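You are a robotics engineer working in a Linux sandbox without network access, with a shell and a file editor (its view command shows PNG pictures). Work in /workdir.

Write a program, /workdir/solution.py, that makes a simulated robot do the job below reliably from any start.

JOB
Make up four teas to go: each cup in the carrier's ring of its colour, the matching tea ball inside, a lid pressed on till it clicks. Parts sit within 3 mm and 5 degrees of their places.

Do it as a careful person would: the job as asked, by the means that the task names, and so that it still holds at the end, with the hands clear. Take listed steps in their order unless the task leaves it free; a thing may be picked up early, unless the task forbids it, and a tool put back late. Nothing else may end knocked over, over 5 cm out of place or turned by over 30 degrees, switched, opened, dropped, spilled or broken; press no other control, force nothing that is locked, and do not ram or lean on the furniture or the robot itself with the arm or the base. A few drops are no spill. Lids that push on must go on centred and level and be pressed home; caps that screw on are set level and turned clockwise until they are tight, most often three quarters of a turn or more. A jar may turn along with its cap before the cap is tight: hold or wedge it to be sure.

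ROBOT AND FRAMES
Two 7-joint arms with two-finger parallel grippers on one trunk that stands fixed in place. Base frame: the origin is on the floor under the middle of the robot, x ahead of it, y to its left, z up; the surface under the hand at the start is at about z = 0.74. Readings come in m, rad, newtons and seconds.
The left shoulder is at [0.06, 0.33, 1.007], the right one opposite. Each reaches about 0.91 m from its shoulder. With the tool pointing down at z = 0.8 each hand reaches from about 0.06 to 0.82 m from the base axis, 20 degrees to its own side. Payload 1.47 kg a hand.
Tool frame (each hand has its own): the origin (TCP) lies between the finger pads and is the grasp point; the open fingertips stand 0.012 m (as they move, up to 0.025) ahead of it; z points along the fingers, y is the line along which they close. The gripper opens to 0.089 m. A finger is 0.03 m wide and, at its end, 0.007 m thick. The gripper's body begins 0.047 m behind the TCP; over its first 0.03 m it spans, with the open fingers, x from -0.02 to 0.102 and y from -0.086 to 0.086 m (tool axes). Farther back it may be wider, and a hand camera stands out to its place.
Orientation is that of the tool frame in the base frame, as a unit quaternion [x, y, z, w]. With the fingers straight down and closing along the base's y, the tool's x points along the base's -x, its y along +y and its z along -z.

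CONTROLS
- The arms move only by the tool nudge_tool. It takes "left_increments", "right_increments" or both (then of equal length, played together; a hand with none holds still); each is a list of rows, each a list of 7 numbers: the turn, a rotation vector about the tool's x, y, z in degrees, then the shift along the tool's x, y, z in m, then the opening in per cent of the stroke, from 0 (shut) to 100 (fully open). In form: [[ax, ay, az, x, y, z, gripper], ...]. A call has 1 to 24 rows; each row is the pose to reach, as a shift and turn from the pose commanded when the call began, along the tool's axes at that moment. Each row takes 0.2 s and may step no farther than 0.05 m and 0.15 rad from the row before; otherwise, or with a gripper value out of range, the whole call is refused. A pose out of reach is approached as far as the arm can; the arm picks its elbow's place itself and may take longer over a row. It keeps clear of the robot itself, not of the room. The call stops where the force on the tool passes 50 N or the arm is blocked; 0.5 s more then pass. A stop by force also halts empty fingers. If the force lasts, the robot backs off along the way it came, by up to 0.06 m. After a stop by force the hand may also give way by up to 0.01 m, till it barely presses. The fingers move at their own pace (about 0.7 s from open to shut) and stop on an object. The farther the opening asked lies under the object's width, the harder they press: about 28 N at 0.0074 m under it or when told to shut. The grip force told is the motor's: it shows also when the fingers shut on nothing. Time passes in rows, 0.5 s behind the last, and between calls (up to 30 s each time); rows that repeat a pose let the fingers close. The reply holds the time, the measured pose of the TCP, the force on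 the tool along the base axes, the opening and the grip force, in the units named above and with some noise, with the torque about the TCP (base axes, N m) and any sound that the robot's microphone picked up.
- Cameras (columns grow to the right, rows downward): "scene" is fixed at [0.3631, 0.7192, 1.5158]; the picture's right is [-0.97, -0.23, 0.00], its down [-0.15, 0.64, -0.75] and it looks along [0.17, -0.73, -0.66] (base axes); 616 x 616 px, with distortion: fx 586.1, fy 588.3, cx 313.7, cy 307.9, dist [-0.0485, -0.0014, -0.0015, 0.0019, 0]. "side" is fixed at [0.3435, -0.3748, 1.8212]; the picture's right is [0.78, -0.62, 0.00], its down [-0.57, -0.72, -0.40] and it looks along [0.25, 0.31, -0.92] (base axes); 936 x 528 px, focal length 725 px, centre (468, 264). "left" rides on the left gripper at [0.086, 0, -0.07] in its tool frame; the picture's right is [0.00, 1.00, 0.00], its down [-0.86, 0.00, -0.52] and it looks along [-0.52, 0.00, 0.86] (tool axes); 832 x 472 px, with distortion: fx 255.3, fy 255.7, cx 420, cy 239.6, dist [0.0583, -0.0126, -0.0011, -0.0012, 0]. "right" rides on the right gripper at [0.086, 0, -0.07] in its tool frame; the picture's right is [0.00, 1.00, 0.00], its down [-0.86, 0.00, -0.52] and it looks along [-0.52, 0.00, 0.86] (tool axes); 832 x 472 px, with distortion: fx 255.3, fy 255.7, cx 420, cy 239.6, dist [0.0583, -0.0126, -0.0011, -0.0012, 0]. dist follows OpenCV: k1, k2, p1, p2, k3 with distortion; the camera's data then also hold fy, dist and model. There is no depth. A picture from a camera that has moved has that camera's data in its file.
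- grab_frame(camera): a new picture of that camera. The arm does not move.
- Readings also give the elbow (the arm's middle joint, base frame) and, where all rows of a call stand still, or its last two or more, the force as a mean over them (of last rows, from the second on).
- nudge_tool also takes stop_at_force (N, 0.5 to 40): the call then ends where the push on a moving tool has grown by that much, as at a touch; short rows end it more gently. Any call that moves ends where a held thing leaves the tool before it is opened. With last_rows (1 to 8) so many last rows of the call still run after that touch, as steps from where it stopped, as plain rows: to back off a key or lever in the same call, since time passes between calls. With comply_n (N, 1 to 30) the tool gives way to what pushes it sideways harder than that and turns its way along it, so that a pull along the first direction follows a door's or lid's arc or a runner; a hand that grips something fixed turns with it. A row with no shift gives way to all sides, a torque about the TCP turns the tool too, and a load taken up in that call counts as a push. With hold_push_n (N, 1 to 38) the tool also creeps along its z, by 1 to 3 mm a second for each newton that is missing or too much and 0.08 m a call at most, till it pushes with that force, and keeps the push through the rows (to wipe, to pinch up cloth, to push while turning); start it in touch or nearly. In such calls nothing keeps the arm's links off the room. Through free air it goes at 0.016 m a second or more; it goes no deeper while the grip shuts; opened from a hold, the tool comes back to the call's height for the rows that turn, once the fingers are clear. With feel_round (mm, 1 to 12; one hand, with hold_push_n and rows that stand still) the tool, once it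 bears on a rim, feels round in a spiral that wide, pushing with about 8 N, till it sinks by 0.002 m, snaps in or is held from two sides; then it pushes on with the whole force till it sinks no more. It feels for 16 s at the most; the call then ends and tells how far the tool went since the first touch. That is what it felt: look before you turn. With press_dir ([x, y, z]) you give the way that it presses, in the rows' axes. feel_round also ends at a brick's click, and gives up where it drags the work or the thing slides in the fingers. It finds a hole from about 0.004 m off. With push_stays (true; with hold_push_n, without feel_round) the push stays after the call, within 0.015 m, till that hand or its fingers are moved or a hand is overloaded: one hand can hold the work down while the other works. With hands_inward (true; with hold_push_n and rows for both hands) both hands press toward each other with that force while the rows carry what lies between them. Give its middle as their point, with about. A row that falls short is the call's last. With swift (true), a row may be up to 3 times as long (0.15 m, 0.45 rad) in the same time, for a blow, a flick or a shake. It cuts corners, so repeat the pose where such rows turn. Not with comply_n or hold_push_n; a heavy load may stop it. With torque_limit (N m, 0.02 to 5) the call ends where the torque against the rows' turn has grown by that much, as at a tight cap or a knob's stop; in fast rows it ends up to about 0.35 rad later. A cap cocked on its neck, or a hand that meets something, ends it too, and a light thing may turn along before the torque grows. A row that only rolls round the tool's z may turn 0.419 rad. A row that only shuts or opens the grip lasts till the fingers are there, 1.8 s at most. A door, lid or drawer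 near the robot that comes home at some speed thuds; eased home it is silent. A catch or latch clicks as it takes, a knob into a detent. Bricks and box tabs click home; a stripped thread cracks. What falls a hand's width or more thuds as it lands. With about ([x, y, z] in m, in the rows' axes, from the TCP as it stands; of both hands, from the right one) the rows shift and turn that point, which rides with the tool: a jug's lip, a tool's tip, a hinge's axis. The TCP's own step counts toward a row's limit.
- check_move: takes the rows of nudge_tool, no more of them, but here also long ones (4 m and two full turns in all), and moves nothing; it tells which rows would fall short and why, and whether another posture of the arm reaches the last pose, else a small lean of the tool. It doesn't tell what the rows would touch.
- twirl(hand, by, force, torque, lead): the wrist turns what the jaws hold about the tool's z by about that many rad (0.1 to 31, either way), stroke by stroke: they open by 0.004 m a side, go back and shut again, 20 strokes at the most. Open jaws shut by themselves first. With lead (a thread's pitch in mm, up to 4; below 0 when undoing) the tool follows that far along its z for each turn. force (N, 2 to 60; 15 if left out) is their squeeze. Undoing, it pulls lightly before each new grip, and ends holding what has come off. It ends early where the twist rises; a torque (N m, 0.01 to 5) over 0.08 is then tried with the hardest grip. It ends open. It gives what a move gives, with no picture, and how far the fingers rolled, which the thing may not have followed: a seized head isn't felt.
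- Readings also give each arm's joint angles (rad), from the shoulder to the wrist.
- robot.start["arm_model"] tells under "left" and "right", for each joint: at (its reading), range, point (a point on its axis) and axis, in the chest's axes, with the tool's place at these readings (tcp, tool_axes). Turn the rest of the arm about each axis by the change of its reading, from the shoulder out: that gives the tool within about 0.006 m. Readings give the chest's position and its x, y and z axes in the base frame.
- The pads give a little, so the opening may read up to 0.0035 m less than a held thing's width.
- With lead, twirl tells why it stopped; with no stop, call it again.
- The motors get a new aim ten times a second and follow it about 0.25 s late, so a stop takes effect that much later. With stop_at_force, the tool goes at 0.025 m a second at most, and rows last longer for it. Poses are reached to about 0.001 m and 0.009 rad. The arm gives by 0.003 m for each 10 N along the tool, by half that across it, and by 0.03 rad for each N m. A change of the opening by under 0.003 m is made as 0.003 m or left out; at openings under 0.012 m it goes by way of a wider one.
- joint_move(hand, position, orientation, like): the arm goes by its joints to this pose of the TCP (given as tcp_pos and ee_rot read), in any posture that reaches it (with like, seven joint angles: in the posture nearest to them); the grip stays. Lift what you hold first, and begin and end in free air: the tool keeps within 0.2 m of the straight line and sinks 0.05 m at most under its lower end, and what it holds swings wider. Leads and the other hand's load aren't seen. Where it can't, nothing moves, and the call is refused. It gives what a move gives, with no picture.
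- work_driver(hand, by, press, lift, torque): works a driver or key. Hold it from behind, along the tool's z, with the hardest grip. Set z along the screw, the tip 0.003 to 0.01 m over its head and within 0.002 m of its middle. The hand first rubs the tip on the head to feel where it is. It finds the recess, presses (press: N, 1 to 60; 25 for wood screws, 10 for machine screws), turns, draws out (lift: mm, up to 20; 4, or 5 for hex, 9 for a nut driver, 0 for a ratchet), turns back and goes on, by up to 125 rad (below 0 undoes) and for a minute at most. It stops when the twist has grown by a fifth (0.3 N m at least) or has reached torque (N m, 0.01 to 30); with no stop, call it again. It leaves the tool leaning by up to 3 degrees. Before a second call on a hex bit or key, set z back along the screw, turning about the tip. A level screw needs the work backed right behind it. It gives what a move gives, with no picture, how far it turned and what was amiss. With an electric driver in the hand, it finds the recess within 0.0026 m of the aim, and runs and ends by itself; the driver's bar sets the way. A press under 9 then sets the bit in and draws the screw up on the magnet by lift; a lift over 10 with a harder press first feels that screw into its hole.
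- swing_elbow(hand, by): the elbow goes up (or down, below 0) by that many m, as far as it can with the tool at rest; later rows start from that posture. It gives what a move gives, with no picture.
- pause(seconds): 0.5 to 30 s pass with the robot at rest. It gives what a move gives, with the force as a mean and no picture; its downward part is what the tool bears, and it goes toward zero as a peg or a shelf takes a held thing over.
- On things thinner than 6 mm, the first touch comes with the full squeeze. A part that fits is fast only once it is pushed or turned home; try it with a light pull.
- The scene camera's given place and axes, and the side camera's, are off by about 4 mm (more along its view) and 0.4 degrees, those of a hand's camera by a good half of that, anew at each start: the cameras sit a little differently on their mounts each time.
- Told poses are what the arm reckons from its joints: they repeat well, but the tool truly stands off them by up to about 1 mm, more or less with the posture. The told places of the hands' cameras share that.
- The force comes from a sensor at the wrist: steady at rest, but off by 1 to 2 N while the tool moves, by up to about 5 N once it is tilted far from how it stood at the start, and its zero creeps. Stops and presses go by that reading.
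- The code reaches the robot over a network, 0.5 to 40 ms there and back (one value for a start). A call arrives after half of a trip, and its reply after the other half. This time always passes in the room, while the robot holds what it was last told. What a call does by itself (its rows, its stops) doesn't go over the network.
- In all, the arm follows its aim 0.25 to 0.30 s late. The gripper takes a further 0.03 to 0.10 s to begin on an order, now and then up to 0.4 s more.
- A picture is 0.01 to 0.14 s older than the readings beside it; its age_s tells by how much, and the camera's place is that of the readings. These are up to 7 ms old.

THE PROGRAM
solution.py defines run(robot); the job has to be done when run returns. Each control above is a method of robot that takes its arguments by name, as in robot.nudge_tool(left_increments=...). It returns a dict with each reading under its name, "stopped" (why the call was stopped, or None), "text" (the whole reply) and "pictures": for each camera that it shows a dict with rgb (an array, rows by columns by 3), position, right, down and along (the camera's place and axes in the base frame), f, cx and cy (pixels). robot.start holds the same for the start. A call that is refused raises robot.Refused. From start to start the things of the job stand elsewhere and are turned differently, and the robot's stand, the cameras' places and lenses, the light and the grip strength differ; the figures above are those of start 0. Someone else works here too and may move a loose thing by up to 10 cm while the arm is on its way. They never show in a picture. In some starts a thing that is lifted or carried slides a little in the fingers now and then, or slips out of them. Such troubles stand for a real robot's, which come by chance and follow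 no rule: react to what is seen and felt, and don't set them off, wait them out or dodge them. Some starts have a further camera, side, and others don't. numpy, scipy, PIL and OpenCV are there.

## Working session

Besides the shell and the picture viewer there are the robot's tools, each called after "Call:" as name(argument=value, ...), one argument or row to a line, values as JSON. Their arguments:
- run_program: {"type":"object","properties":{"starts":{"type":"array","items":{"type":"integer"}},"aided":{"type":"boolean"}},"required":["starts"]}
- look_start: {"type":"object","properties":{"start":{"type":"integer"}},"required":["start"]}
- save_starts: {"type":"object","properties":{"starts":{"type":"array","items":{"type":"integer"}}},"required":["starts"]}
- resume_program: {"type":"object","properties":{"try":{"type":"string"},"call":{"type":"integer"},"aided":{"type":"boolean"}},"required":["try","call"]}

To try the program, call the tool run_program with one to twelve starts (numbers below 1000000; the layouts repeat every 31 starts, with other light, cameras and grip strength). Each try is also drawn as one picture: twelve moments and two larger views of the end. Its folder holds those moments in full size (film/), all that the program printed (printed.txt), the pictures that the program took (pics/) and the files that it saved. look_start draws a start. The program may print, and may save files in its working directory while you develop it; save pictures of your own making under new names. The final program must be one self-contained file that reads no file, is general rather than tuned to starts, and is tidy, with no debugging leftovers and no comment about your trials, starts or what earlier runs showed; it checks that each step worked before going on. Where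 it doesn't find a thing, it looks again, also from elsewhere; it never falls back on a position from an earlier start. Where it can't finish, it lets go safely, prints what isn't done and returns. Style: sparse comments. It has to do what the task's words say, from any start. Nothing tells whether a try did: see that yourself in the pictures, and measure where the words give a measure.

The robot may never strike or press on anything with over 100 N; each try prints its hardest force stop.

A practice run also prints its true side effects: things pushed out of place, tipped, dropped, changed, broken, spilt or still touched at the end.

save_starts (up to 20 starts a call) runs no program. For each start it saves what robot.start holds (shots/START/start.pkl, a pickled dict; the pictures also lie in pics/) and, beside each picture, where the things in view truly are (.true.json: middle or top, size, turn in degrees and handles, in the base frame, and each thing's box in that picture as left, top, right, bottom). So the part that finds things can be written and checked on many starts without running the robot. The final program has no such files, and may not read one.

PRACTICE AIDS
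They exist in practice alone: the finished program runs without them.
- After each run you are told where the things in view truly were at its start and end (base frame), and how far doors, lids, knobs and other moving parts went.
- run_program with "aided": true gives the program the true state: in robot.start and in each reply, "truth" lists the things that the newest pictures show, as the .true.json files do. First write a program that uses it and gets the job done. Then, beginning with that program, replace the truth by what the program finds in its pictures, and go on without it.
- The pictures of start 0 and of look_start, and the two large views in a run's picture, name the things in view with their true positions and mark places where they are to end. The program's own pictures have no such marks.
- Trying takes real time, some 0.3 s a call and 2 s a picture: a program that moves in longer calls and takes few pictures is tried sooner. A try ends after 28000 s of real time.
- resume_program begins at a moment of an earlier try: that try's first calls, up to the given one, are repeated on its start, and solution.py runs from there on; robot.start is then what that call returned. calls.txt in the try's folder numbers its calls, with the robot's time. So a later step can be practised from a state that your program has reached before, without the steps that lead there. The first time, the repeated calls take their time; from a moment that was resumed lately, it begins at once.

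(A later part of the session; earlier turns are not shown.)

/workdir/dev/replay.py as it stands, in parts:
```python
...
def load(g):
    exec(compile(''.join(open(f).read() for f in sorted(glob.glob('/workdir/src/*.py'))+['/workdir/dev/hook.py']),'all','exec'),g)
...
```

```bash
cd /workdir && grep -h -E "PROBE|TROUBLE|CRASH" runs/024_start166/log.txt runs/024_start104/log.txt
```

```text
PROBE tilt 12.4 w 7.6 off -4.2 tipmid h 26.0 tip-cup out 4.5 side 0.3 cup before -0.3 after 0.1 carrier -0.0 | 40:0.0,0.3 38:-0.2,0.0 36:-0.1,0.4 34:-0.3,0.0 32:-0.0,0.3 30:0.1,0.5 28:-0.5,0.2 26:0.3,0.8 24:0.5,2.4
PROBE tilt 12.0 w 6.7 off -4.0 tipmid h 24.2 tip-cup out 4.1 side 0.7 cup before 0.2 after 0.1 carrier 0.2 | 40:0.5,-0.4 38:0.3,-0.1 36:0.5,-0.3 34:0.3,-0.2 32:0.6,-0.1 30:0.2,-0.2 28:0.3,-0.4 26:0.3,-0.5 24:0.7,1.4 22:0.7,2.4
PROBE tilt 12.6 w 12.3 off -4.2 tipmid h 30.4 tip-cup out 4.2 side 0.4 cup before -0.0 after 0.4 carrier -0.4 | 40:-0.2,0.0 38:-0.1,-0.2 36:-0.1,0.4 34:-0.3,0.3 32:-0.2,-0.2 30:-0.1,1.5 28:-0.3,3.5
PROBE tilt 11.7 w 13.2 off -3.8 tipmid h 30.9 tip-cup out 2.7 side 0.4 cup before 0.7 after 1.2 carrier 0.3 | 40:-0.5,-0.6 38:-0.2,-0.4 36:-0.1,-0.1 34:-0.0,-0.3 32:-0.0,0.6 30:0.0,2.1
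PROBE tilt 13.9 w 7.6 off -4.9 tipmid h 26.0 tip-cup out 3.9 side 0.5 cup before 0.9 after 0.8 carrier -0.0 | 40:0.4,0.2 38:0.0,-0.2 36:0.2,0.1 34:0.5,0.4 32:0.3,-0.6 30:0.4,0.1 28:-0.1,0.1 26:0.4,0.8 24:0.7,2.3
PROBE tilt 14.0 w 7.6 off -4.0 tipmid h 26.0 tip-cup out 3.4 side 0.4 cup before 0.9 after 0.7 carrier -0.2 | 40:0.2,-0.5 38:-0.4,-0.1 36:-0.3,-0.4 34:0.1,0.3 32:0.3,0.3 30:-0.4,-0.3 28:0.1,0.1 26:-0.4,0.6 24:0.4,2.8
PROBE tilt 14.2 w 12.3 off -4.9 tipmid h 33.1 tip-cup out 4.7 side 0.1 cup before 0.9 after 1.0 carrier -0.3 | 40:-0.3,0.0 38:-0.2,-0.1 36:-0.2,0.1 34:-0.3,0.0 32:-0.1,0.5 30:0.1,3.0
PROBE tilt 13.9 w 12.3 off -3.9 tipmid h 31.5 tip-cup out 2.8 side 0.0 cup before 1.2 after 1.2 carrier 0.2 | 40:0.4,-0.1 38:-0.0,0.3 36:0.1,0.4 34:0.3,0.3 32:0.1,1.4 30:0.2,2.9
PROBE tilt 16.9 w 6.7 off -5.9 tipmid h 30.7 tip-cup out 6.3 side 0.3 cup before 1.0 after 0.3 carrier -0.3 | 40:0.2,0.3 38:-0.0,0.3 36:-0.1,0.0 34:0.6,1.0 32:0.3,0.5 30:0.1,0.5 28:0.3,2.6
PROBE tilt 17.0 w 7.6 off -5.7 tipmid h 30.5 tip-cup out 5.4 side -0.2 cup before 0.5 after 0.6 carrier 0.1 | 40:0.1,0.1 38:0.2,0.3 36:0.0,-0.1 34:0.7,0.4 32:0.0,0.0 30:0.1,0.4 28:0.4,2.3
PROBE tilt 16.9 w 12.9 off -5.9 tipmid h 34.9 tip-cup out 4.3 side 0.0 cup before 0.5 after 1.0 carrier 0.0 | 40:-0.0,-0.1 38:-0.1,-0.1 36:0.1,0.2 34:-0.4,0.7 32:-0.2,2.6
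PROBE tilt 17.0 w 12.9 off -4.9 tipmid h 34.6 tip-cup out 3.7 side 0.4 cup before 1.0 after 1.5 carrier 0.2 | 40:-0.6,-0.1 38:-0.0,0.0 36:-0.4,0.5 34:-0.2,0.5 32:0.1,2.7
PROBE tilt 11.8 w 8.7 off -4.2 tipmid h 26.0 tip-cup out 2.5 side -1.4 cup before 0.0 after 0.8 carrier 0.2 | 40:0.0,0.0 38:0.1,0.0 36:0.1,-0.2 34:0.1,-0.2 32:0.1,-0.1 30:0.2,0.1 28:0.2,-0.1 26:0.1,0.3 24:0.2,2.2
PROBE tilt 11.9 w 8.1 off -3.3 tipmid h 25.4 tip-cup out 2.6 side -0.7 cup before 0.7 after 0.2 carrier -0.3 | 40:0.1,-0.1 38:-0.1,0.1 36:0.1,0.1 34:-0.1,0.0 32:0.0,-0.1 30:0.3,-0.1 28:-0.0,-0.1 26:0.1,0.9 24:0.3,2.2
PROBE tilt 12.1 w 12.5 off -4.2 tipmid h 30.2 tip-cup out 3.4 side -0.6 cup before 0.5 after 0.7 carrier 0.1 | 40:-0.1,-0.2 38:-0.3,0.1 36:-0.2,0.0 34:-0.1,-0.1 32:0.0,-0.1 30:0.1,1.0 28:0.2,2.6
PROBE tilt 12.1 w 12.8 off -3.5 tipmid h 30.9 tip-cup out 2.6 side -1.4 cup before 0.5 after 0.5 carrier 0.0 | 40:-0.4,0.1 38:-0.4,0.3 36:-0.4,0.1 34:-0.4,0.0 32:-0.4,0.5 30:-0.4,2.1
PROBE tilt 14.0 w 8.7 off -4.9 tipmid h 26.5 tip-cup out 3.8 side -1.2 cup before 0.4 after 0.2 carrier -0.2 | 40:0.0,0.0 38:0.0,-0.2 36:0.0,-0.1 34:0.0,-0.1 32:-0.1,-0.1 30:0.1,0.0 28:0.1,-0.1 26:-0.0,0.5 24:0.4,2.8
PROBE tilt 14.0 w 8.7 off -4.6 tipmid h 26.1 tip-cup out 4.3 side -0.9 cup before 0.4 after 0.3 carrier 0.1 | 40:0.1,-0.1 38:0.1,0.0 36:-0.2,0.1 34:-0.2,0.0 32:0.2,0.1 30:0.1,0.0 28:0.1,0.1 26:0.0,0.8 24:0.3,2.6
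PROBE tilt 13.8 w 12.8 off -4.9 tipmid h 32.2 tip-cup out 4.5 side -0.6 cup before 0.2 after 0.4 carrier 0.1 | 40:-0.2,-0.1 38:0.0,0.0 36:-0.2,0.2 34:-0.0,0.2 32:-0.0,1.7 30:0.0,2.9
PROBE tilt 14.0 w 12.8 off -4.5 tipmid h 32.3 tip-cup out 4.1 side -1.1 cup before 0.2 after 0.5 carrier 0.1 | 40:0.0,0.1 38:0.1,0.1 36:0.3,0.1 34:0.2,0.2 32:0.3,1.7 30:0.3,3.3
PROBE tilt 16.7 w 7.2 off -5.9 tipmid h 28.6 tip-cup out 5.1 side -0.5 cup before 0.5 after 0.4 carrier -0.4 | 40:0.2,-0.1 38:0.2,0.0 36:0.1,0.0 34:0.2,0.1 32:0.2,-0.3 30:0.2,0.0 28:0.3,0.0 26:0.1,2.5
PROBE tilt 17.0 w 7.2 off -5.5 tipmid h 26.8 tip-cup out 4.2 side -1.1 cup before 0.8 after 1.0 carrier 0.2 | 40:0.1,-0.1 38:0.1,0.1 36:0.0,0.1 34:0.3,0.1 32:0.2,0.0 30:0.0,0.2 28:-0.2,0.0 26:0.4,1.6 24:0.2,3.2
PROBE tilt 17.1 w 12.5 off -5.9 tipmid h 34.5 tip-cup out 5.1 side -0.5 cup before 0.8 after 1.4 carrier 0.2 | 40:0.0,-0.2 38:-0.1,0.0 36:-0.3,0.1 34:0.1,0.7 32:0.1,2.6
PROBE tilt 17.1 w 13.3 off -4.6 tipmid h 34.5 tip-cup out 3.1 side -2.3 cup before 1.2 after 1.0 carrier -0.3 | 40:0.1,-0.4 38:0.0,-0.4 36:-0.1,0.3 34:-0.4,1.8 32:-0.9,2.6
```

```bash
cd /workdir; sed -n 1,60p runs/023_start126/log.txt | cut -c1-220; ls runs/023_start126/film
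```

```text
  reposture left [ 0.4    0.602 -1.138  1.508  0.553  1.386 -0.339]
    #6 survey l n=211 car
    #7 survey r n=331
    #9 survey l n=433 car
    #11 calibrate l n=443 car
    #13 calibrate l n=444 car
    #15 calibrate l n=444 car
  calib True 0.1 0.2 5.4 [-0.07 -0.22 -0.  ]
  reposture left [-1.073  0.442  0.812  1.534 -0.326  1.304  0.211]
    #19 survey r n=444 car
    #21 calibrate r n=444 car
    #23 calibrate r n=444 car
    #25 calibrate r n=444 car
  calib True -2.3 1.6 4.5 [ 0.16 -0.   -0.02]
SURVEY [('yellow cup', [0.61, 0.5]), ('lid', [0.53, 0.6]), ('blue cup', [0.66, 0.3]), ('green ball', [0.41, 0.42]), ('green cup', [0.68, -0.28]), ('blue ball', [0.56, -0.18]), ('yellow ball', [0.58, -0.11]), ('lid', [0.8
FETCH cup red call 25 t=50
  plan red cup [ 0.446 -0.042] left rim tilt 0>0 cost 0.31 spot None
    #28 approach l n=444
  MOVED/UNSEEN
    #31 carry l n=444 car
FETCH cup red call 31 t=62
  plan red cup [ 0.449 -0.05 ] left rim tilt 0>0 cost 0.31 spot None
    #33 approach l n=444
    #35 approach l n=444
TROUBLE the red cup slipped out call 38
    #44 postures 10 red cup mid [0.518 0.115 0.765] lean 77 az 96 seat None
    #50 postures 5 red cup mid [0.518 0.115 0.762] lean 77 az 97 seat None
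  EXAMINED #50 True red cup mid [0.518 0.114 0.766] lean 83 az 98 seat None true None
FETCH cup red call 50 t=90
TROUBLE there is no way to take it call 50
FETCH cup red call 51 t=95
TROUBLE there is no way to take it call 51
FETCH cup yellow call 51 t=95
  plan yellow cup [0.614 0.499] left rim tilt 0>0 cost 0.33 spot None
    #53 approach l n=444
    #56 approach l n=444
    #60 bring_over l n=444 car held foot[0.1 1.4 73.2] lev[0.1 0.4]
    #68 inspect l n=444 car cup off[0.8 0.1]
FETCH cup green call 68 t=117
  plan green cup [ 0.681 -0.28 ] right rim tilt 15>15 cost 0.78 spot None
    #71 approach r n=444
    #74 approach r n=444
    #78 bring_over r n=444 car held foot[-17.9 0.5 70.3] lev[15.1  0.1]
    #87 inspect r n=444 car cup off[-1.2 0.7]
FETCH cup blue call 87 t=145
  plan blue cup [0.665 0.303] left rim tilt 0>0 cost 0.37 spot None
    #90 approach l n=444 car
    #92 approach l n=444
    #96 bring_over l n=444 car held foot[-1.5 -0.8 74.2] lev[ 1.4 -0.8]
    #105 inspect l n=444 car cup off[0.5 -0.3]
FETCH cup red call 105 t=171
TROUBLE there is no way to take it call 105
FETCH cup red call 106 t=174
TROUBLE there is no way to take it call 106
FETCH cup red call 106 t=174
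TROUBLE there is no way to take it call 106
FETCH cup red call 106 t=174
TROUBLE there is no way to take it call 106
FETCH ball yellow call 106 t=174
  plan yellow ball [ 0.581 -0.117] left knob tilt 0>0 cost 0.36 spot None
00_0s.png
01_21s.png
02_50s.png
03_67s.png
04_95s.png
05_114s.png
06_143s.png
07_169s.png
08_212s.png
09_254s.png
10_313s.png
11_365s.png
```

```bash
cd /workdir && for r in runs/020_* runs/021_*; do echo "== $r"; grep -h -E "DROPPED|EXAMINED|TROUBLE|CRASH" $r/log.txt | cut -c1-190 | head -14; grep -h "not done" $r/printed.txt; done
```

```text
== runs/020_start93
TROUBLE no clear way for the arm call 6
not done: the cup of the red tea
not done: the cup of the green tea
not done: the cup of the blue tea
not done: the cup of the yellow tea
not done: the ball of the red tea
not done: the ball of the green tea
not done: the ball of the blue tea
not done: the ball of the yellow tea
not done: the lid of the red tea
not done: the lid of the green tea
not done: the lid of the blue tea
not done: the lid of the yellow tea
== runs/020_start94
DROPPED red cup from [ 0.505 -0.049  0.788] (carrier gap 0.058) -> ([0.495, -0.054, 0.776], 0, [0.74, 0.812])
TROUBLE the red cup slipped out call 37
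  EXAMINED #49 True red cup mid [ 0.497 -0.054  0.776] lean 0 az 0 seat None true ([0.495, -0.054, 0.776], 0)
DROPPED yellow cup from [0.734 0.212 0.828] (carrier gap 0.119) -> ([0.707, 0.266, 0.766], 83, [0.721, 0.811])
TROUBLE the yellow cup slipped out call 81
  EXAMINED #92 True yellow cup mid [0.707 0.264 0.766] lean 82 az 118 seat None true ([0.707, 0.266, 0.766], 83)
  EXAMINED #105 True yellow cup mid [0.707 0.265 0.765] lean 81 az 118 seat None true ([0.707, 0.266, 0.766], 83)
  EXAMINED #118 True yellow cup mid [0.707 0.265 0.765] lean 81 az 118 seat None true ([0.707, 0.266, 0.766], 83)
  EXAMINED #131 True yellow cup mid [0.707 0.265 0.765] lean 81 az 118 seat None true ([0.707, 0.266, 0.766], 83)
DROPPED green cup from [0.599 0.019 0.788] (carrier gap -0.027) -> ([0.489, 0.092, 0.776], 180, [0.74, 0.812])
TROUBLE the green cup slipped out call 143
  EXAMINED #172 False green cup mid [0.607 0.047 0.823] lean 0 az 0 seat None true ([0.489, 0.092, 0.776], 180)
  EXAMINED #183 False green cup mid [0.607 0.047 0.823] lean 0 az 0 seat None true ([0.489, 0.092, 0.776], 180)
  EXAMINED #195 False green cup mid [0.607 0.047 0.823] lean 0 az 0 seat None true ([0.489, 0.092, 0.776], 180)
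not done: the cup of the green tea
not done: the cup of the yellow tea
not done: the ball of the red tea
not done: the ball of the green tea
not done: the ball of the yellow tea
not done: the lid of the red tea
not done: the lid of the green tea
not done: the lid of the yellow tea
== runs/020_start97
DROPPED red cup from [0.393 0.098 0.788] (carrier gap 0.121) -> ([0.381, 0.093, 0.776], 0, [0.74, 0.812])
TROUBLE the red cup slipped out call 36
  EXAMINED #47 False red cup mid [0.445 0.118 0.823] lean 0 az 0 seat None true ([0.303, 0.052, 0.776], 0)
  EXAMINED #55 True red cup mid [0.304 0.053 0.776] lean 0 az 0 seat None true ([0.303, 0.052, 0.776], 0)
DROPPED yellow cup from [0.576 0.186 0.788] (carrier gap -0.027) -> ([0.559, 0.188, 0.795], 33, [0.744, 0.845])
TROUBLE the yellow cup slipped out call 84
  EXAMINED #95 True yellow cup mid [0.559 0.189 0.795] lean 33 az -78 seat None true ([0.559, 0.188, 0.795], 33)
  EXAMINED #111 True yellow cup mid [0.559 0.189 0.795] lean 33 az -78 seat None true ([0.559, 0.188, 0.795], 33)
  EXAMINED #127 True yellow cup mid [0.559 0.189 0.795] lean 33 az -78 seat None true ([0.559, 0.188, 0.795], 33)
  EXAMINED #143 True yellow cup mid [0.559 0.189 0.795] lean 33 az -78 seat None true ([0.559, 0.188, 0.795], 33)
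TROUBLE no clear way for the arm call 150
DROPPED green cup from [0.41 0.04 0.77] (carrier gap 0.102) -> ([0.408, 0.038, 0.776], 0, [0.74, 0.812])
TROUBLE the green cup slipped out call 156
  EXAMINED #167 True green cup mid [0.409 0.039 0.776] lean 0 az 0 seat None true ([0.408, 0.038, 0.776], 0)
not done: the cup of the green tea
not done: the cup of the blue tea
not done: the cup of the yellow tea
not done: the ball of the green tea
not done: the ball of the blue tea
not done: the ball of the yellow tea
not done: the lid of the green tea
not done: the lid of the blue tea
not done: the lid of the yellow tea
== runs/020_start98
DROPPED red cup from [0.651 0.047 0.788] (carrier gap -0.027) -> ([0.652, 0.046, 0.78], 0, [0.744, 0.816])
TROUBLE the red cup slipped out call 35
  EXAMINED #46 True red cup mid [0.652 0.047 0.78 ] lean 0 az 0 seat 2 true ([0.652, 0.046, 0.78], 0)
DROPPED yellow cup from [0.405 0.311 0.828] (carrier gap 0.241) -> ([0.398, 0.321, 0.776], 0, [0.74, 0.812])
TROUBLE the yellow cup slipped out call 69
  EXAMINED #80 True yellow cup mid [0.398 0.322 0.776] lean 0 az 0 seat None true ([0.398, 0.321, 0.776], 0)
DROPPED green cup from [ 0.743 -0.153  0.828] (carrier gap 0.074) -> ([0.744, -0.156, 0.776], 0, [0.74, 0.812])
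TROUBLE the green cup slipped out call 109
  EXAMINED #120 True green cup mid [ 0.744 -0.156  0.776] lean 0 az 0 seat None true ([0.744, -0.156, 0.776], 0)
DROPPED blue cup from [0.629 0.268 0.805] (carrier gap 0.174) -> ([0.631, 0.269, 0.776], 0, [0.74, 0.812])
TROUBLE the blue cup slipped out call 154
  EXAMINED #165 True blue cup mid [0.63  0.27  0.776] lean 0 az 0 seat None true ([0.631, 0.269, 0.776], 0)
DROPPED red ball from [0.654 0.049 0.828] (carrier gap -0.027) -> ([0.656, 0.042, 0.764], 156, [0.744, 0.784])
TROUBLE the red ball slipped out call 196
not done: the ball of the red tea
not done: the ball of the yellow tea
not done: the lid of the red tea
not done: the lid of the green tea
not done: the lid of the yellow tea
== runs/021_start100
DROPPED red cup from [ 0.414 -0.192  0.788] (carrier gap 0.221) -> ([0.402, -0.212, 0.776], 0, [0.74, 0.812])
TROUBLE the red cup slipped out call 48
  EXAMINED #63 True red cup mid [ 0.401 -0.212  0.776] lean 0 az 0 seat None true ([0.402, -0.212, 0.776], 0)
DROPPED green cup from [0.557 0.148 0.788] (carrier gap -0.027) -> ([0.555, 0.153, 0.797], 65, [0.75, 0.845])
TROUBLE the green cup slipped out call 109
  EXAMINED #121 True green cup mid [0.557 0.154 0.794] lean 63 az 121 seat None true ([0.555, 0.153, 0.797], 65)
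  EXAMINED #139 True green cup mid [0.561 0.395 0.776] lean 0 az 0 seat None true ([0.561, 0.394, 0.776], 0)
DROPPED blue cup from [0.44  0.15  0.788] (carrier gap 0.075) -> ([0.42, 0.167, 0.776], 0, [0.74, 0.812])
TROUBLE the blue cup slipped out call 171
  EXAMINED #182 True blue cup mid [0.421 0.167 0.776] lean 0 az 0 seat None true ([0.42, 0.167, 0.776], 0)
DROPPED green ball from [0.604 0.181 0.828] (carrier gap -0.008) -> ([0.633, 0.201, 0.755], 0, [0.74, 0.769])
TROUBLE the green ball slipped out call 250
  EXAMINED #261 True green ball mid [0.633 0.199 0.754] lean 43 az -111 seat None true ([0.633, 0.201, 0.755], 0)
TROUBLE there is no way to take it call 261
not done: the ball of the green tea
not done: the lid of the green tea
== runs/021_start101
DROPPED blue cup from [0.432 0.137 0.828] (carrier gap 0.090) -> ([0.447, 0.206, 0.766], 83, [0.719, 0.814])
TROUBLE the blue cup slipped out call 92
  EXAMINED #103 True blue cup mid [0.448 0.207 0.765] lean 81 az 64 seat None true ([0.447, 0.206, 0.766], 83)
  EXAMINED #123 True blue cup mid [0.531 0.249 0.776] lean 0 az 0 seat None true ([0.531, 0.248, 0.776], 0)
DROPPED red ball from [0.512 0.324 0.828] (carrier gap 0.228) -> ([0.496, 0.331, 0.755], 43, [0.732, 0.778])
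TROUBLE the red ball slipped out call 151
  EXAMINED #162 True red ball mid [0.496 0.331 0.756] lean 43 az -116 seat None true ([0.496, 0.331, 0.755], 43)
  EXAMINED #180 True red ball mid [0.53  0.492 0.754] lean 0 az 0 seat None true ([0.529, 0.491, 0.754], 0)
DROPPED yellow ball from [ 0.454 -0.028  0.828] (carrier gap 0.057) -> ([0.434, -0.024, 0.754], 0, [0.74, 0.769])
TROUBLE the yellow ball slipped out call 221
  EXAMINED #232 True yellow ball mid [ 0.434 -0.024  0.754] lean 0 az 0 seat None true ([0.434, -0.024, 0.754], 0)
DROPPED green ball from [0.747 0.259 0.828] (carrier gap 0.171) -> ([0.735, 0.252, 0.752], 102, [0.733, 0.77])
TROUBLE the green ball slipped out call 263
  EXAMINED #274 True green ball mid [0.736 0.253 0.751] lean 103 az -137 seat None true ([0.735, 0.252, 0.752], 102)
== runs/021_start93
DROPPED red cup from [ 0.688 -0.12   0.788] (carrier gap -0.024) -> ([0.678, -0.095, 0.802], 83, [0.757, 0.847])
TROUBLE the red cup slipped out call 68
  EXAMINED #79 True red cup mid [ 0.678 -0.096  0.802] lean 81 az 96 seat None true ([0.678, -0.095, 0.802], 83)
  EXAMINED #98 True red cup mid [ 0.417 -0.32   0.776] lean 0 az 0 seat None true ([0.417, -0.32, 0.776], 0)
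DROPPED yellow cup from [ 0.673 -0.088  0.788] (carrier gap -0.027) -> ([0.685, -0.119, 0.802], 83, [0.763, 0.841])
TROUBLE the yellow cup slipped out call 130
  EXAMINED #141 True yellow cup mid [ 0.684 -0.119  0.801] lean 80 az -49 seat None true ([0.685, -0.119, 0.802], 83)
  EXAMINED #159 True yellow cup mid [ 0.41  -0.318  0.776] lean 0 az 0 seat None true ([0.41, -0.318, 0.776], 0)
DROPPED green cup from [ 0.657 -0.023  0.828] (carrier gap -0.027) -> ([0.626, -0.055, 0.802], 83, [0.755, 0.85])
TROUBLE the green cup slipped out call 191
  EXAMINED #202 True green cup mid [ 0.628 -0.055  0.799] lean 80 az -165 seat None true ([0.626, -0.055, 0.802], 83)
  EXAMINED #221 True green cup mid [0.444 0.012 0.776] lean 0 az 0 seat None true ([0.442, 0.011, 0.776], 0)
DROPPED red ball from [ 0.702 -0.001  0.828] (carrier gap -0.027) -> ([0.698, 0.002, 0.761], 103, [0.74, 0.782])
TROUBLE the red ball slipped out call 273
not done: the ball of the red tea
== runs/021_start94
DROPPED red cup from [ 0.479 -0.06   0.788] (carrier gap 0.083) -> ([0.466, -0.068, 0.776], 0, [0.74, 0.812])
TROUBLE the red cup slipped out call 37
  EXAMINED #49 True red cup mid [ 0.467 -0.067  0.776] lean 0 az 0 seat None true ([0.466, -0.068, 0.776], 0)
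DROPPED yellow cup from [0.734 0.211 0.828] (carrier gap 0.119) -> ([0.735, 0.222, 0.776], 0, [0.74, 0.812])
TROUBLE the yellow cup slipped out call 82
  EXAMINED #93 True yellow cup mid [0.735 0.221 0.776] lean 0 az 0 seat None true ([0.735, 0.222, 0.776], 0)
DROPPED blue cup from [ 0.499 -0.001  0.788] (carrier gap 0.062) -> ([0.48, 0.007, 0.776], 0, [0.74, 0.812])
TROUBLE the blue cup slipped out call 151
  EXAMINED #163 True blue cup mid [0.481 0.008 0.776] lean 0 az 0 seat None true ([0.48, 0.007, 0.776], 0)
DROPPED red ball from [0.703 0.047 0.828] (carrier gap -0.027) -> ([0.707, 0.045, 0.761], 102, [0.74, 0.782])
TROUBLE the red ball slipped out call 204
  EXAMINED #215 True red ball mid [0.709 0.042 0.764] lean 0 az 0 seat 2 true ([0.707, 0.045, 0.761], 102)
TROUBLE the fingers shut beside the red ball call 221
TROUBLE the fingers shut beside the red ball call 239
not done: the ball of the red tea
not done: the ball of the yellow tea
== runs/021_start96
DROPPED red cup from [ 0.425 -0.249  0.788] (carrier gap 0.180) -> ([0.411, -0.264, 0.776], 0, [0.74, 0.812])
TROUBLE the red cup slipped out call 35
  EXAMINED #46 True red cup mid [ 0.411 -0.263  0.776] lean 0 az 0 seat None true ([0.411, -0.264, 0.776], 0)
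DROPPED yellow cup from [0.386 0.02  0.788] (carrier gap 0.125) -> ([0.362, 0.03, 0.776], 0, [0.74, 0.812])
TROUBLE the yellow cup slipped out call 94
  EXAMINED #106 True yellow cup mid [0.363 0.029 0.776] lean 0 az 0 seat None true ([0.362, 0.03, 0.776], 0)
DROPPED green cup from [ 0.557 -0.15   0.788] (carrier gap 0.056) -> ([0.556, -0.165, 0.776], 0, [0.74, 0.812])
TROUBLE the green cup slipped out call 137
  EXAMINED #148 True green cup mid [ 0.556 -0.165  0.776] lean 0 az 0 seat None true ([0.556, -0.165, 0.776], 0)
DROPPED blue cup from [0.496 0.2   0.828] (carrier gap 0.107) -> ([0.567, 0.186, 0.766], 83, [0.726, 0.806])
TROUBLE the blue cup slipped out call 178
  EXAMINED #189 True blue cup mid [0.568 0.186 0.765] lean 80 az -62 seat None true ([0.567, 0.186, 0.766], 83)
  EXAMINED #208 True blue cup mid [ 0.419 -0.052  0.766] lean 81 az -74 seat None true ([0.419, -0.053, 0.766], 83)
  EXAMINED #231 True blue cup mid [ 0.408 -0.017  0.776] lean 0 az 0 seat None true ([0.409, -0.018, 0.776], 0)
== runs/021_start99
DROPPED red cup from [0.715 0.024 0.788] (carrier gap -0.027) -> ([0.743, 0.048, 0.802], 83, [0.763, 0.841])
TROUBLE the red cup slipped out call 35
  EXAMINED #46 True red cup mid [0.743 0.048 0.802] lean 81 az 49 seat None true ([0.743, 0.048, 0.802], 83)
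  EXAMINED #67 True red cup mid [ 0.526 -0.055  0.766] lean 83 az 42 seat None true ([0.526, -0.055, 0.766], 83)
  EXAMINED #87 True red cup mid [0.409 0.16  0.776] lean 0 az 0 seat None true ([0.409, 0.161, 0.776], 0)
DROPPED yellow cup from [0.753 0.002 0.808] (carrier gap -0.027) -> ([0.758, 0.013, 0.796], 42, [0.74, 0.852])
TROUBLE the yellow cup slipped out call 115
  EXAMINED #126 True yellow cup mid [0.758 0.012 0.795] lean 40 az 67 seat None true ([0.758, 0.013, 0.796], 42)
TROUBLE the yellow cup slipped out call 132
  EXAMINED #144 True yellow cup mid [ 0.746 -0.436  0.776] lean 0 az 0 seat None true ([0.747, -0.437, 0.776], 0)
TROUBLE the left arm does not get to its pose call 227
TROUBLE the left arm does not get to its pose call 245
DROPPED green ball from [0.542 0.121 0.805] (carrier gap 0.068) -> ([0.543, 0.118, 0.754], 0, [0.74, 0.769])
TROUBLE the green ball slipped out call 283
not done: the lid of the green tea
not done: the lid of the blue tea
```

```bash
cd /workdir && cat dev/fuzz.py; python - <<'E'
import pickle,numpy as np
L=pickle.load(open('dev/layouts.pkl','rb'));print(type(L),len(L));k=list(L)[0] if isinstance(L,dict) else 0;print(str(L[k])[:600])
E
```

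```text
"""kinematic dry run of the planner on random layouts: python dev/fuzz.py from to"""
import sys;sys.path.insert(0,'/workdir/dev')
from data import *
import time,io,contextlib
def layout(seed):
    r=np.random.default_rng(seed)
    car=Carrier(r.choice([.605,.605,.605,.655,.705]),r.choice([-.05,0,0,.05,.05,.1,.15]),0,{RED:(1,1),YELLOW:(1,-1),GREEN:(-1,1),BLUE:(-1,-1)})
    card=Card(car.origin[0]+r.uniform(.15,.26),car.origin[1]+r.uniform(-.08,.08),deg(r.uniform(-7,7)))
    th=[]
    for kind in KINDS:
        for c in COLOURS:
            while True:
                p=car.origin+r.uniform(-.5,.5,3)*[1,1,0]+TABLE*UP
                if apart(p,car.origin)>.49 or p[0]<.29 or min(np.hypot(p[0]-.06,abs(p[1])-.33),9)>.88: continue
                q=(p+.002*UP)[None];R=RADIUS[kind]
                own=card.to_own(p)
                if car.distance(q)[0]-R<.022 or card.distance(q)[0]-R<.03 or (own[0]>0 and abs(own[1])<CARD_HALF+.03): continue
                if any(apart(p,t.foot)-R-RADIUS[t.kind]<.02 for t in th): continue
                th.append(Thing(kind,WHITE if kind=='lid' else c,p));break
    return th,car,card
class V:
    def __init__(s,job,arm): s.found=set(job.world.obstacles());s.origin=arm.pose.to_world(CAMERA)
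def setpose(a,p): a.pose=p;a.p=p.p;a.R=p.R
class Rob:
    start=START
    class Refused(Exception):pass
    def pause(s,**k):pass
def dry(seed,lay=None):
    job=Job(Rob());W=job.world;W.things,W.carrier,W.card=lay or layout(seed);W.bare[:]=(GRID[...,0]>.3)&(GRID[...,0]<1)&(abs(GRID[...,1])<.65);W.looks[:]=3
    rep={'gap':1,'where':None,'strain':0,'steps':[]}
    def follow(arm,poses,**o):
        for p in poses:
            if arm.stretch(p)>MAX_STRETCH+.003: rep['steps'].append('overreach '+sys._getframe(2).f_code.co_name)
            setpose(arm,p);arm.width=arm.held.grasp.jaws.width if arm.held else arm.opening
            rep['strain']=max(rep['strain'],arm.strain(p))
            gap=W.card.distance(p.to_world(hand_points(round(arm.width,3)))).min()
            if gap<rep['gap']: rep['gap']=gap;rep['where']=sys._getframe(2).f_code.co_name+' '+sys._getframe(3).f_code.co_name
        if arm.held:
            c=arm.carried();arm.held.thing.foot=c.foot;arm.held.thing.axis=c.axis
    def stand(arm,rows,**o): arm.heard.append('snap')
    Arm.follow=follow;Arm.stand=stand;Arm.raise_elbow=lambda a:None;Arm.gripping=property(lambda a:True);Arm.twisted=lambda a,l:False
    job.look=lambda arm,survey=False:V(job,arm)
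    job.survey=lambda:[job.park(a) for a in job.arms]
    job.search=lambda found,*a,**k:found()
    for a in job.arms: a.stopped=None
    out=io.StringIO()
    with contextlib.redirect_stdout(out):
        try: job.run()
        except Trouble as t: print('gave up',t)
    return job,rep,out.getvalue()
if __name__=='__main__':
    for seed in range(int(sys.argv[1]),int(sys.argv[2])):
        t0=time.time();job,rep,out=dry(seed);nd=[(k,s) for k in KINDS for s in COLOURS if not job.is_done(k,s)]
        print(seed,'OK' if not nd else 'FAIL',sum(job.attempts.values()),'gap %.3f'%rep['gap'],rep['where'] if rep['gap']<.004 else '','strain %.2f'%rep['strain'],set(rep['steps']) or '',dict(Counter(out.splitlines())) or '',[(str(t),t.foot[:2].round(3).tolist(),job.world.card.to_own(t.foot)[:2].round(3).tolist()) for t in job.world.things if not t.seat and (t.kind!='lid' or 'lid' in out)],'%.0fs'%(time.time()-t0),flush=True)
<class 'list'> 20
[{'name': 'red cup', 'centre': [0.669, -0.268, 0.776], 'size': [0.062, 0.062, 0.072], 'yaw': -21.0, 'tilt': 0, 'foot_top_z': [0.74, 0.812], 'box': [171, 279, 246, 340]}, {'name': 'red tea ball', 'centre': [0.44, 0.236, 0.754], 'size': [0.026, 0.026, 0.029], 'yaw': -98.0, 'tilt': 0, 'foot_top_z': [0.74, 0.769], 'box': [573, 133, 603, 158]}, {'name': 'yellow cup', 'centre': [0.478, -0.023, 0.776], 'size': [0.062, 0.062, 0.072], 'yaw': -119.0, 'tilt': 0, 'foot_top_z': [0.74, 0.812], 'box': [328, 158, 388, 224]}, {'name': 'yellow tea ball', 'centre': [0.81, -0.438, 0.754], 'size': [0.026, 0.026, 0
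```

```bash
cd /workdir && for r in runs/022_start109 runs/023_start124 runs/023_start126; do echo == $r; grep -B5 -A4 "slipped" $r/log.txt | cut -c1-170; done
```

```text
== runs/022_start109
    #256 inspect r n=444 car lid off[-0.8 0.4]
FETCH lid blue call 256 t=377
  plan lid [0.55 0.41] left boss tilt 0>0 cost 0.31 spot None
    #259 approach l n=444
    #261 approach l n=444
TROUBLE the lid slipped out call 264
    #270 postures 25 lid mid [0.553 0.37  0.748] lean 3 az -89 seat None
    #276 postures 25 lid mid [0.554 0.369 0.75 ] lean 1 az 26 seat None
  EXAMINED #276 True lid mid [0.553 0.369 0.751] lean 0 az 0 seat None true None
FETCH lid blue call 276 t=406
  plan lid [0.553 0.369] left boss tilt 5>5 cost 0.47 spot None
    #278 approach l n=444
    #280 approach l n=444
TROUBLE the lid slipped out call 283
    #289 postures 25 lid mid [0.57  0.213 0.748] lean 5 az -166 seat None
    #295 postures 25 lid mid [0.571 0.213 0.75 ] lean 4 az 123 seat None
  EXAMINED #295 True lid mid [0.572 0.213 0.751] lean 0 az 0 seat None true None
FETCH lid blue call 295 t=434
== runs/023_start124
    #290 inspect l n=444 car lid off[-1.6 0.1]
FETCH lid blue call 290 t=426
  plan lid [ 0.662 -0.391] right boss tilt 0>0 cost 0.33 spot None
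    #293 approach r n=444
    #296 approach r n=444
TROUBLE the lid slipped out call 299
    #305 postures 37 lid mid [ 0.648 -0.356  0.748] lean 2 az -20 seat None
    #311 postures 25 lid mid [ 0.648 -0.356  0.749] lean 1 az -53 seat None
  EXAMINED #311 True lid mid [ 0.648 -0.355  0.751] lean 0 az 0 seat None true None
FETCH lid blue call 311 t=459
== runs/023_start126
    #31 carry l n=444 car
FETCH cup red call 31 t=62
  plan red cup [ 0.449 -0.05 ] left rim tilt 0>0 cost 0.31 spot None
    #33 approach l n=444
    #35 approach l n=444
TROUBLE the red cup slipped out call 38
    #44 postures 10 red cup mid [0.518 0.115 0.765] lean 77 az 96 seat None
    #50 postures 5 red cup mid [0.518 0.115 0.762] lean 77 az 97 seat None
  EXAMINED #50 True red cup mid [0.518 0.114 0.766] lean 83 az 98 seat None true None
FETCH cup red call 50 t=90
```

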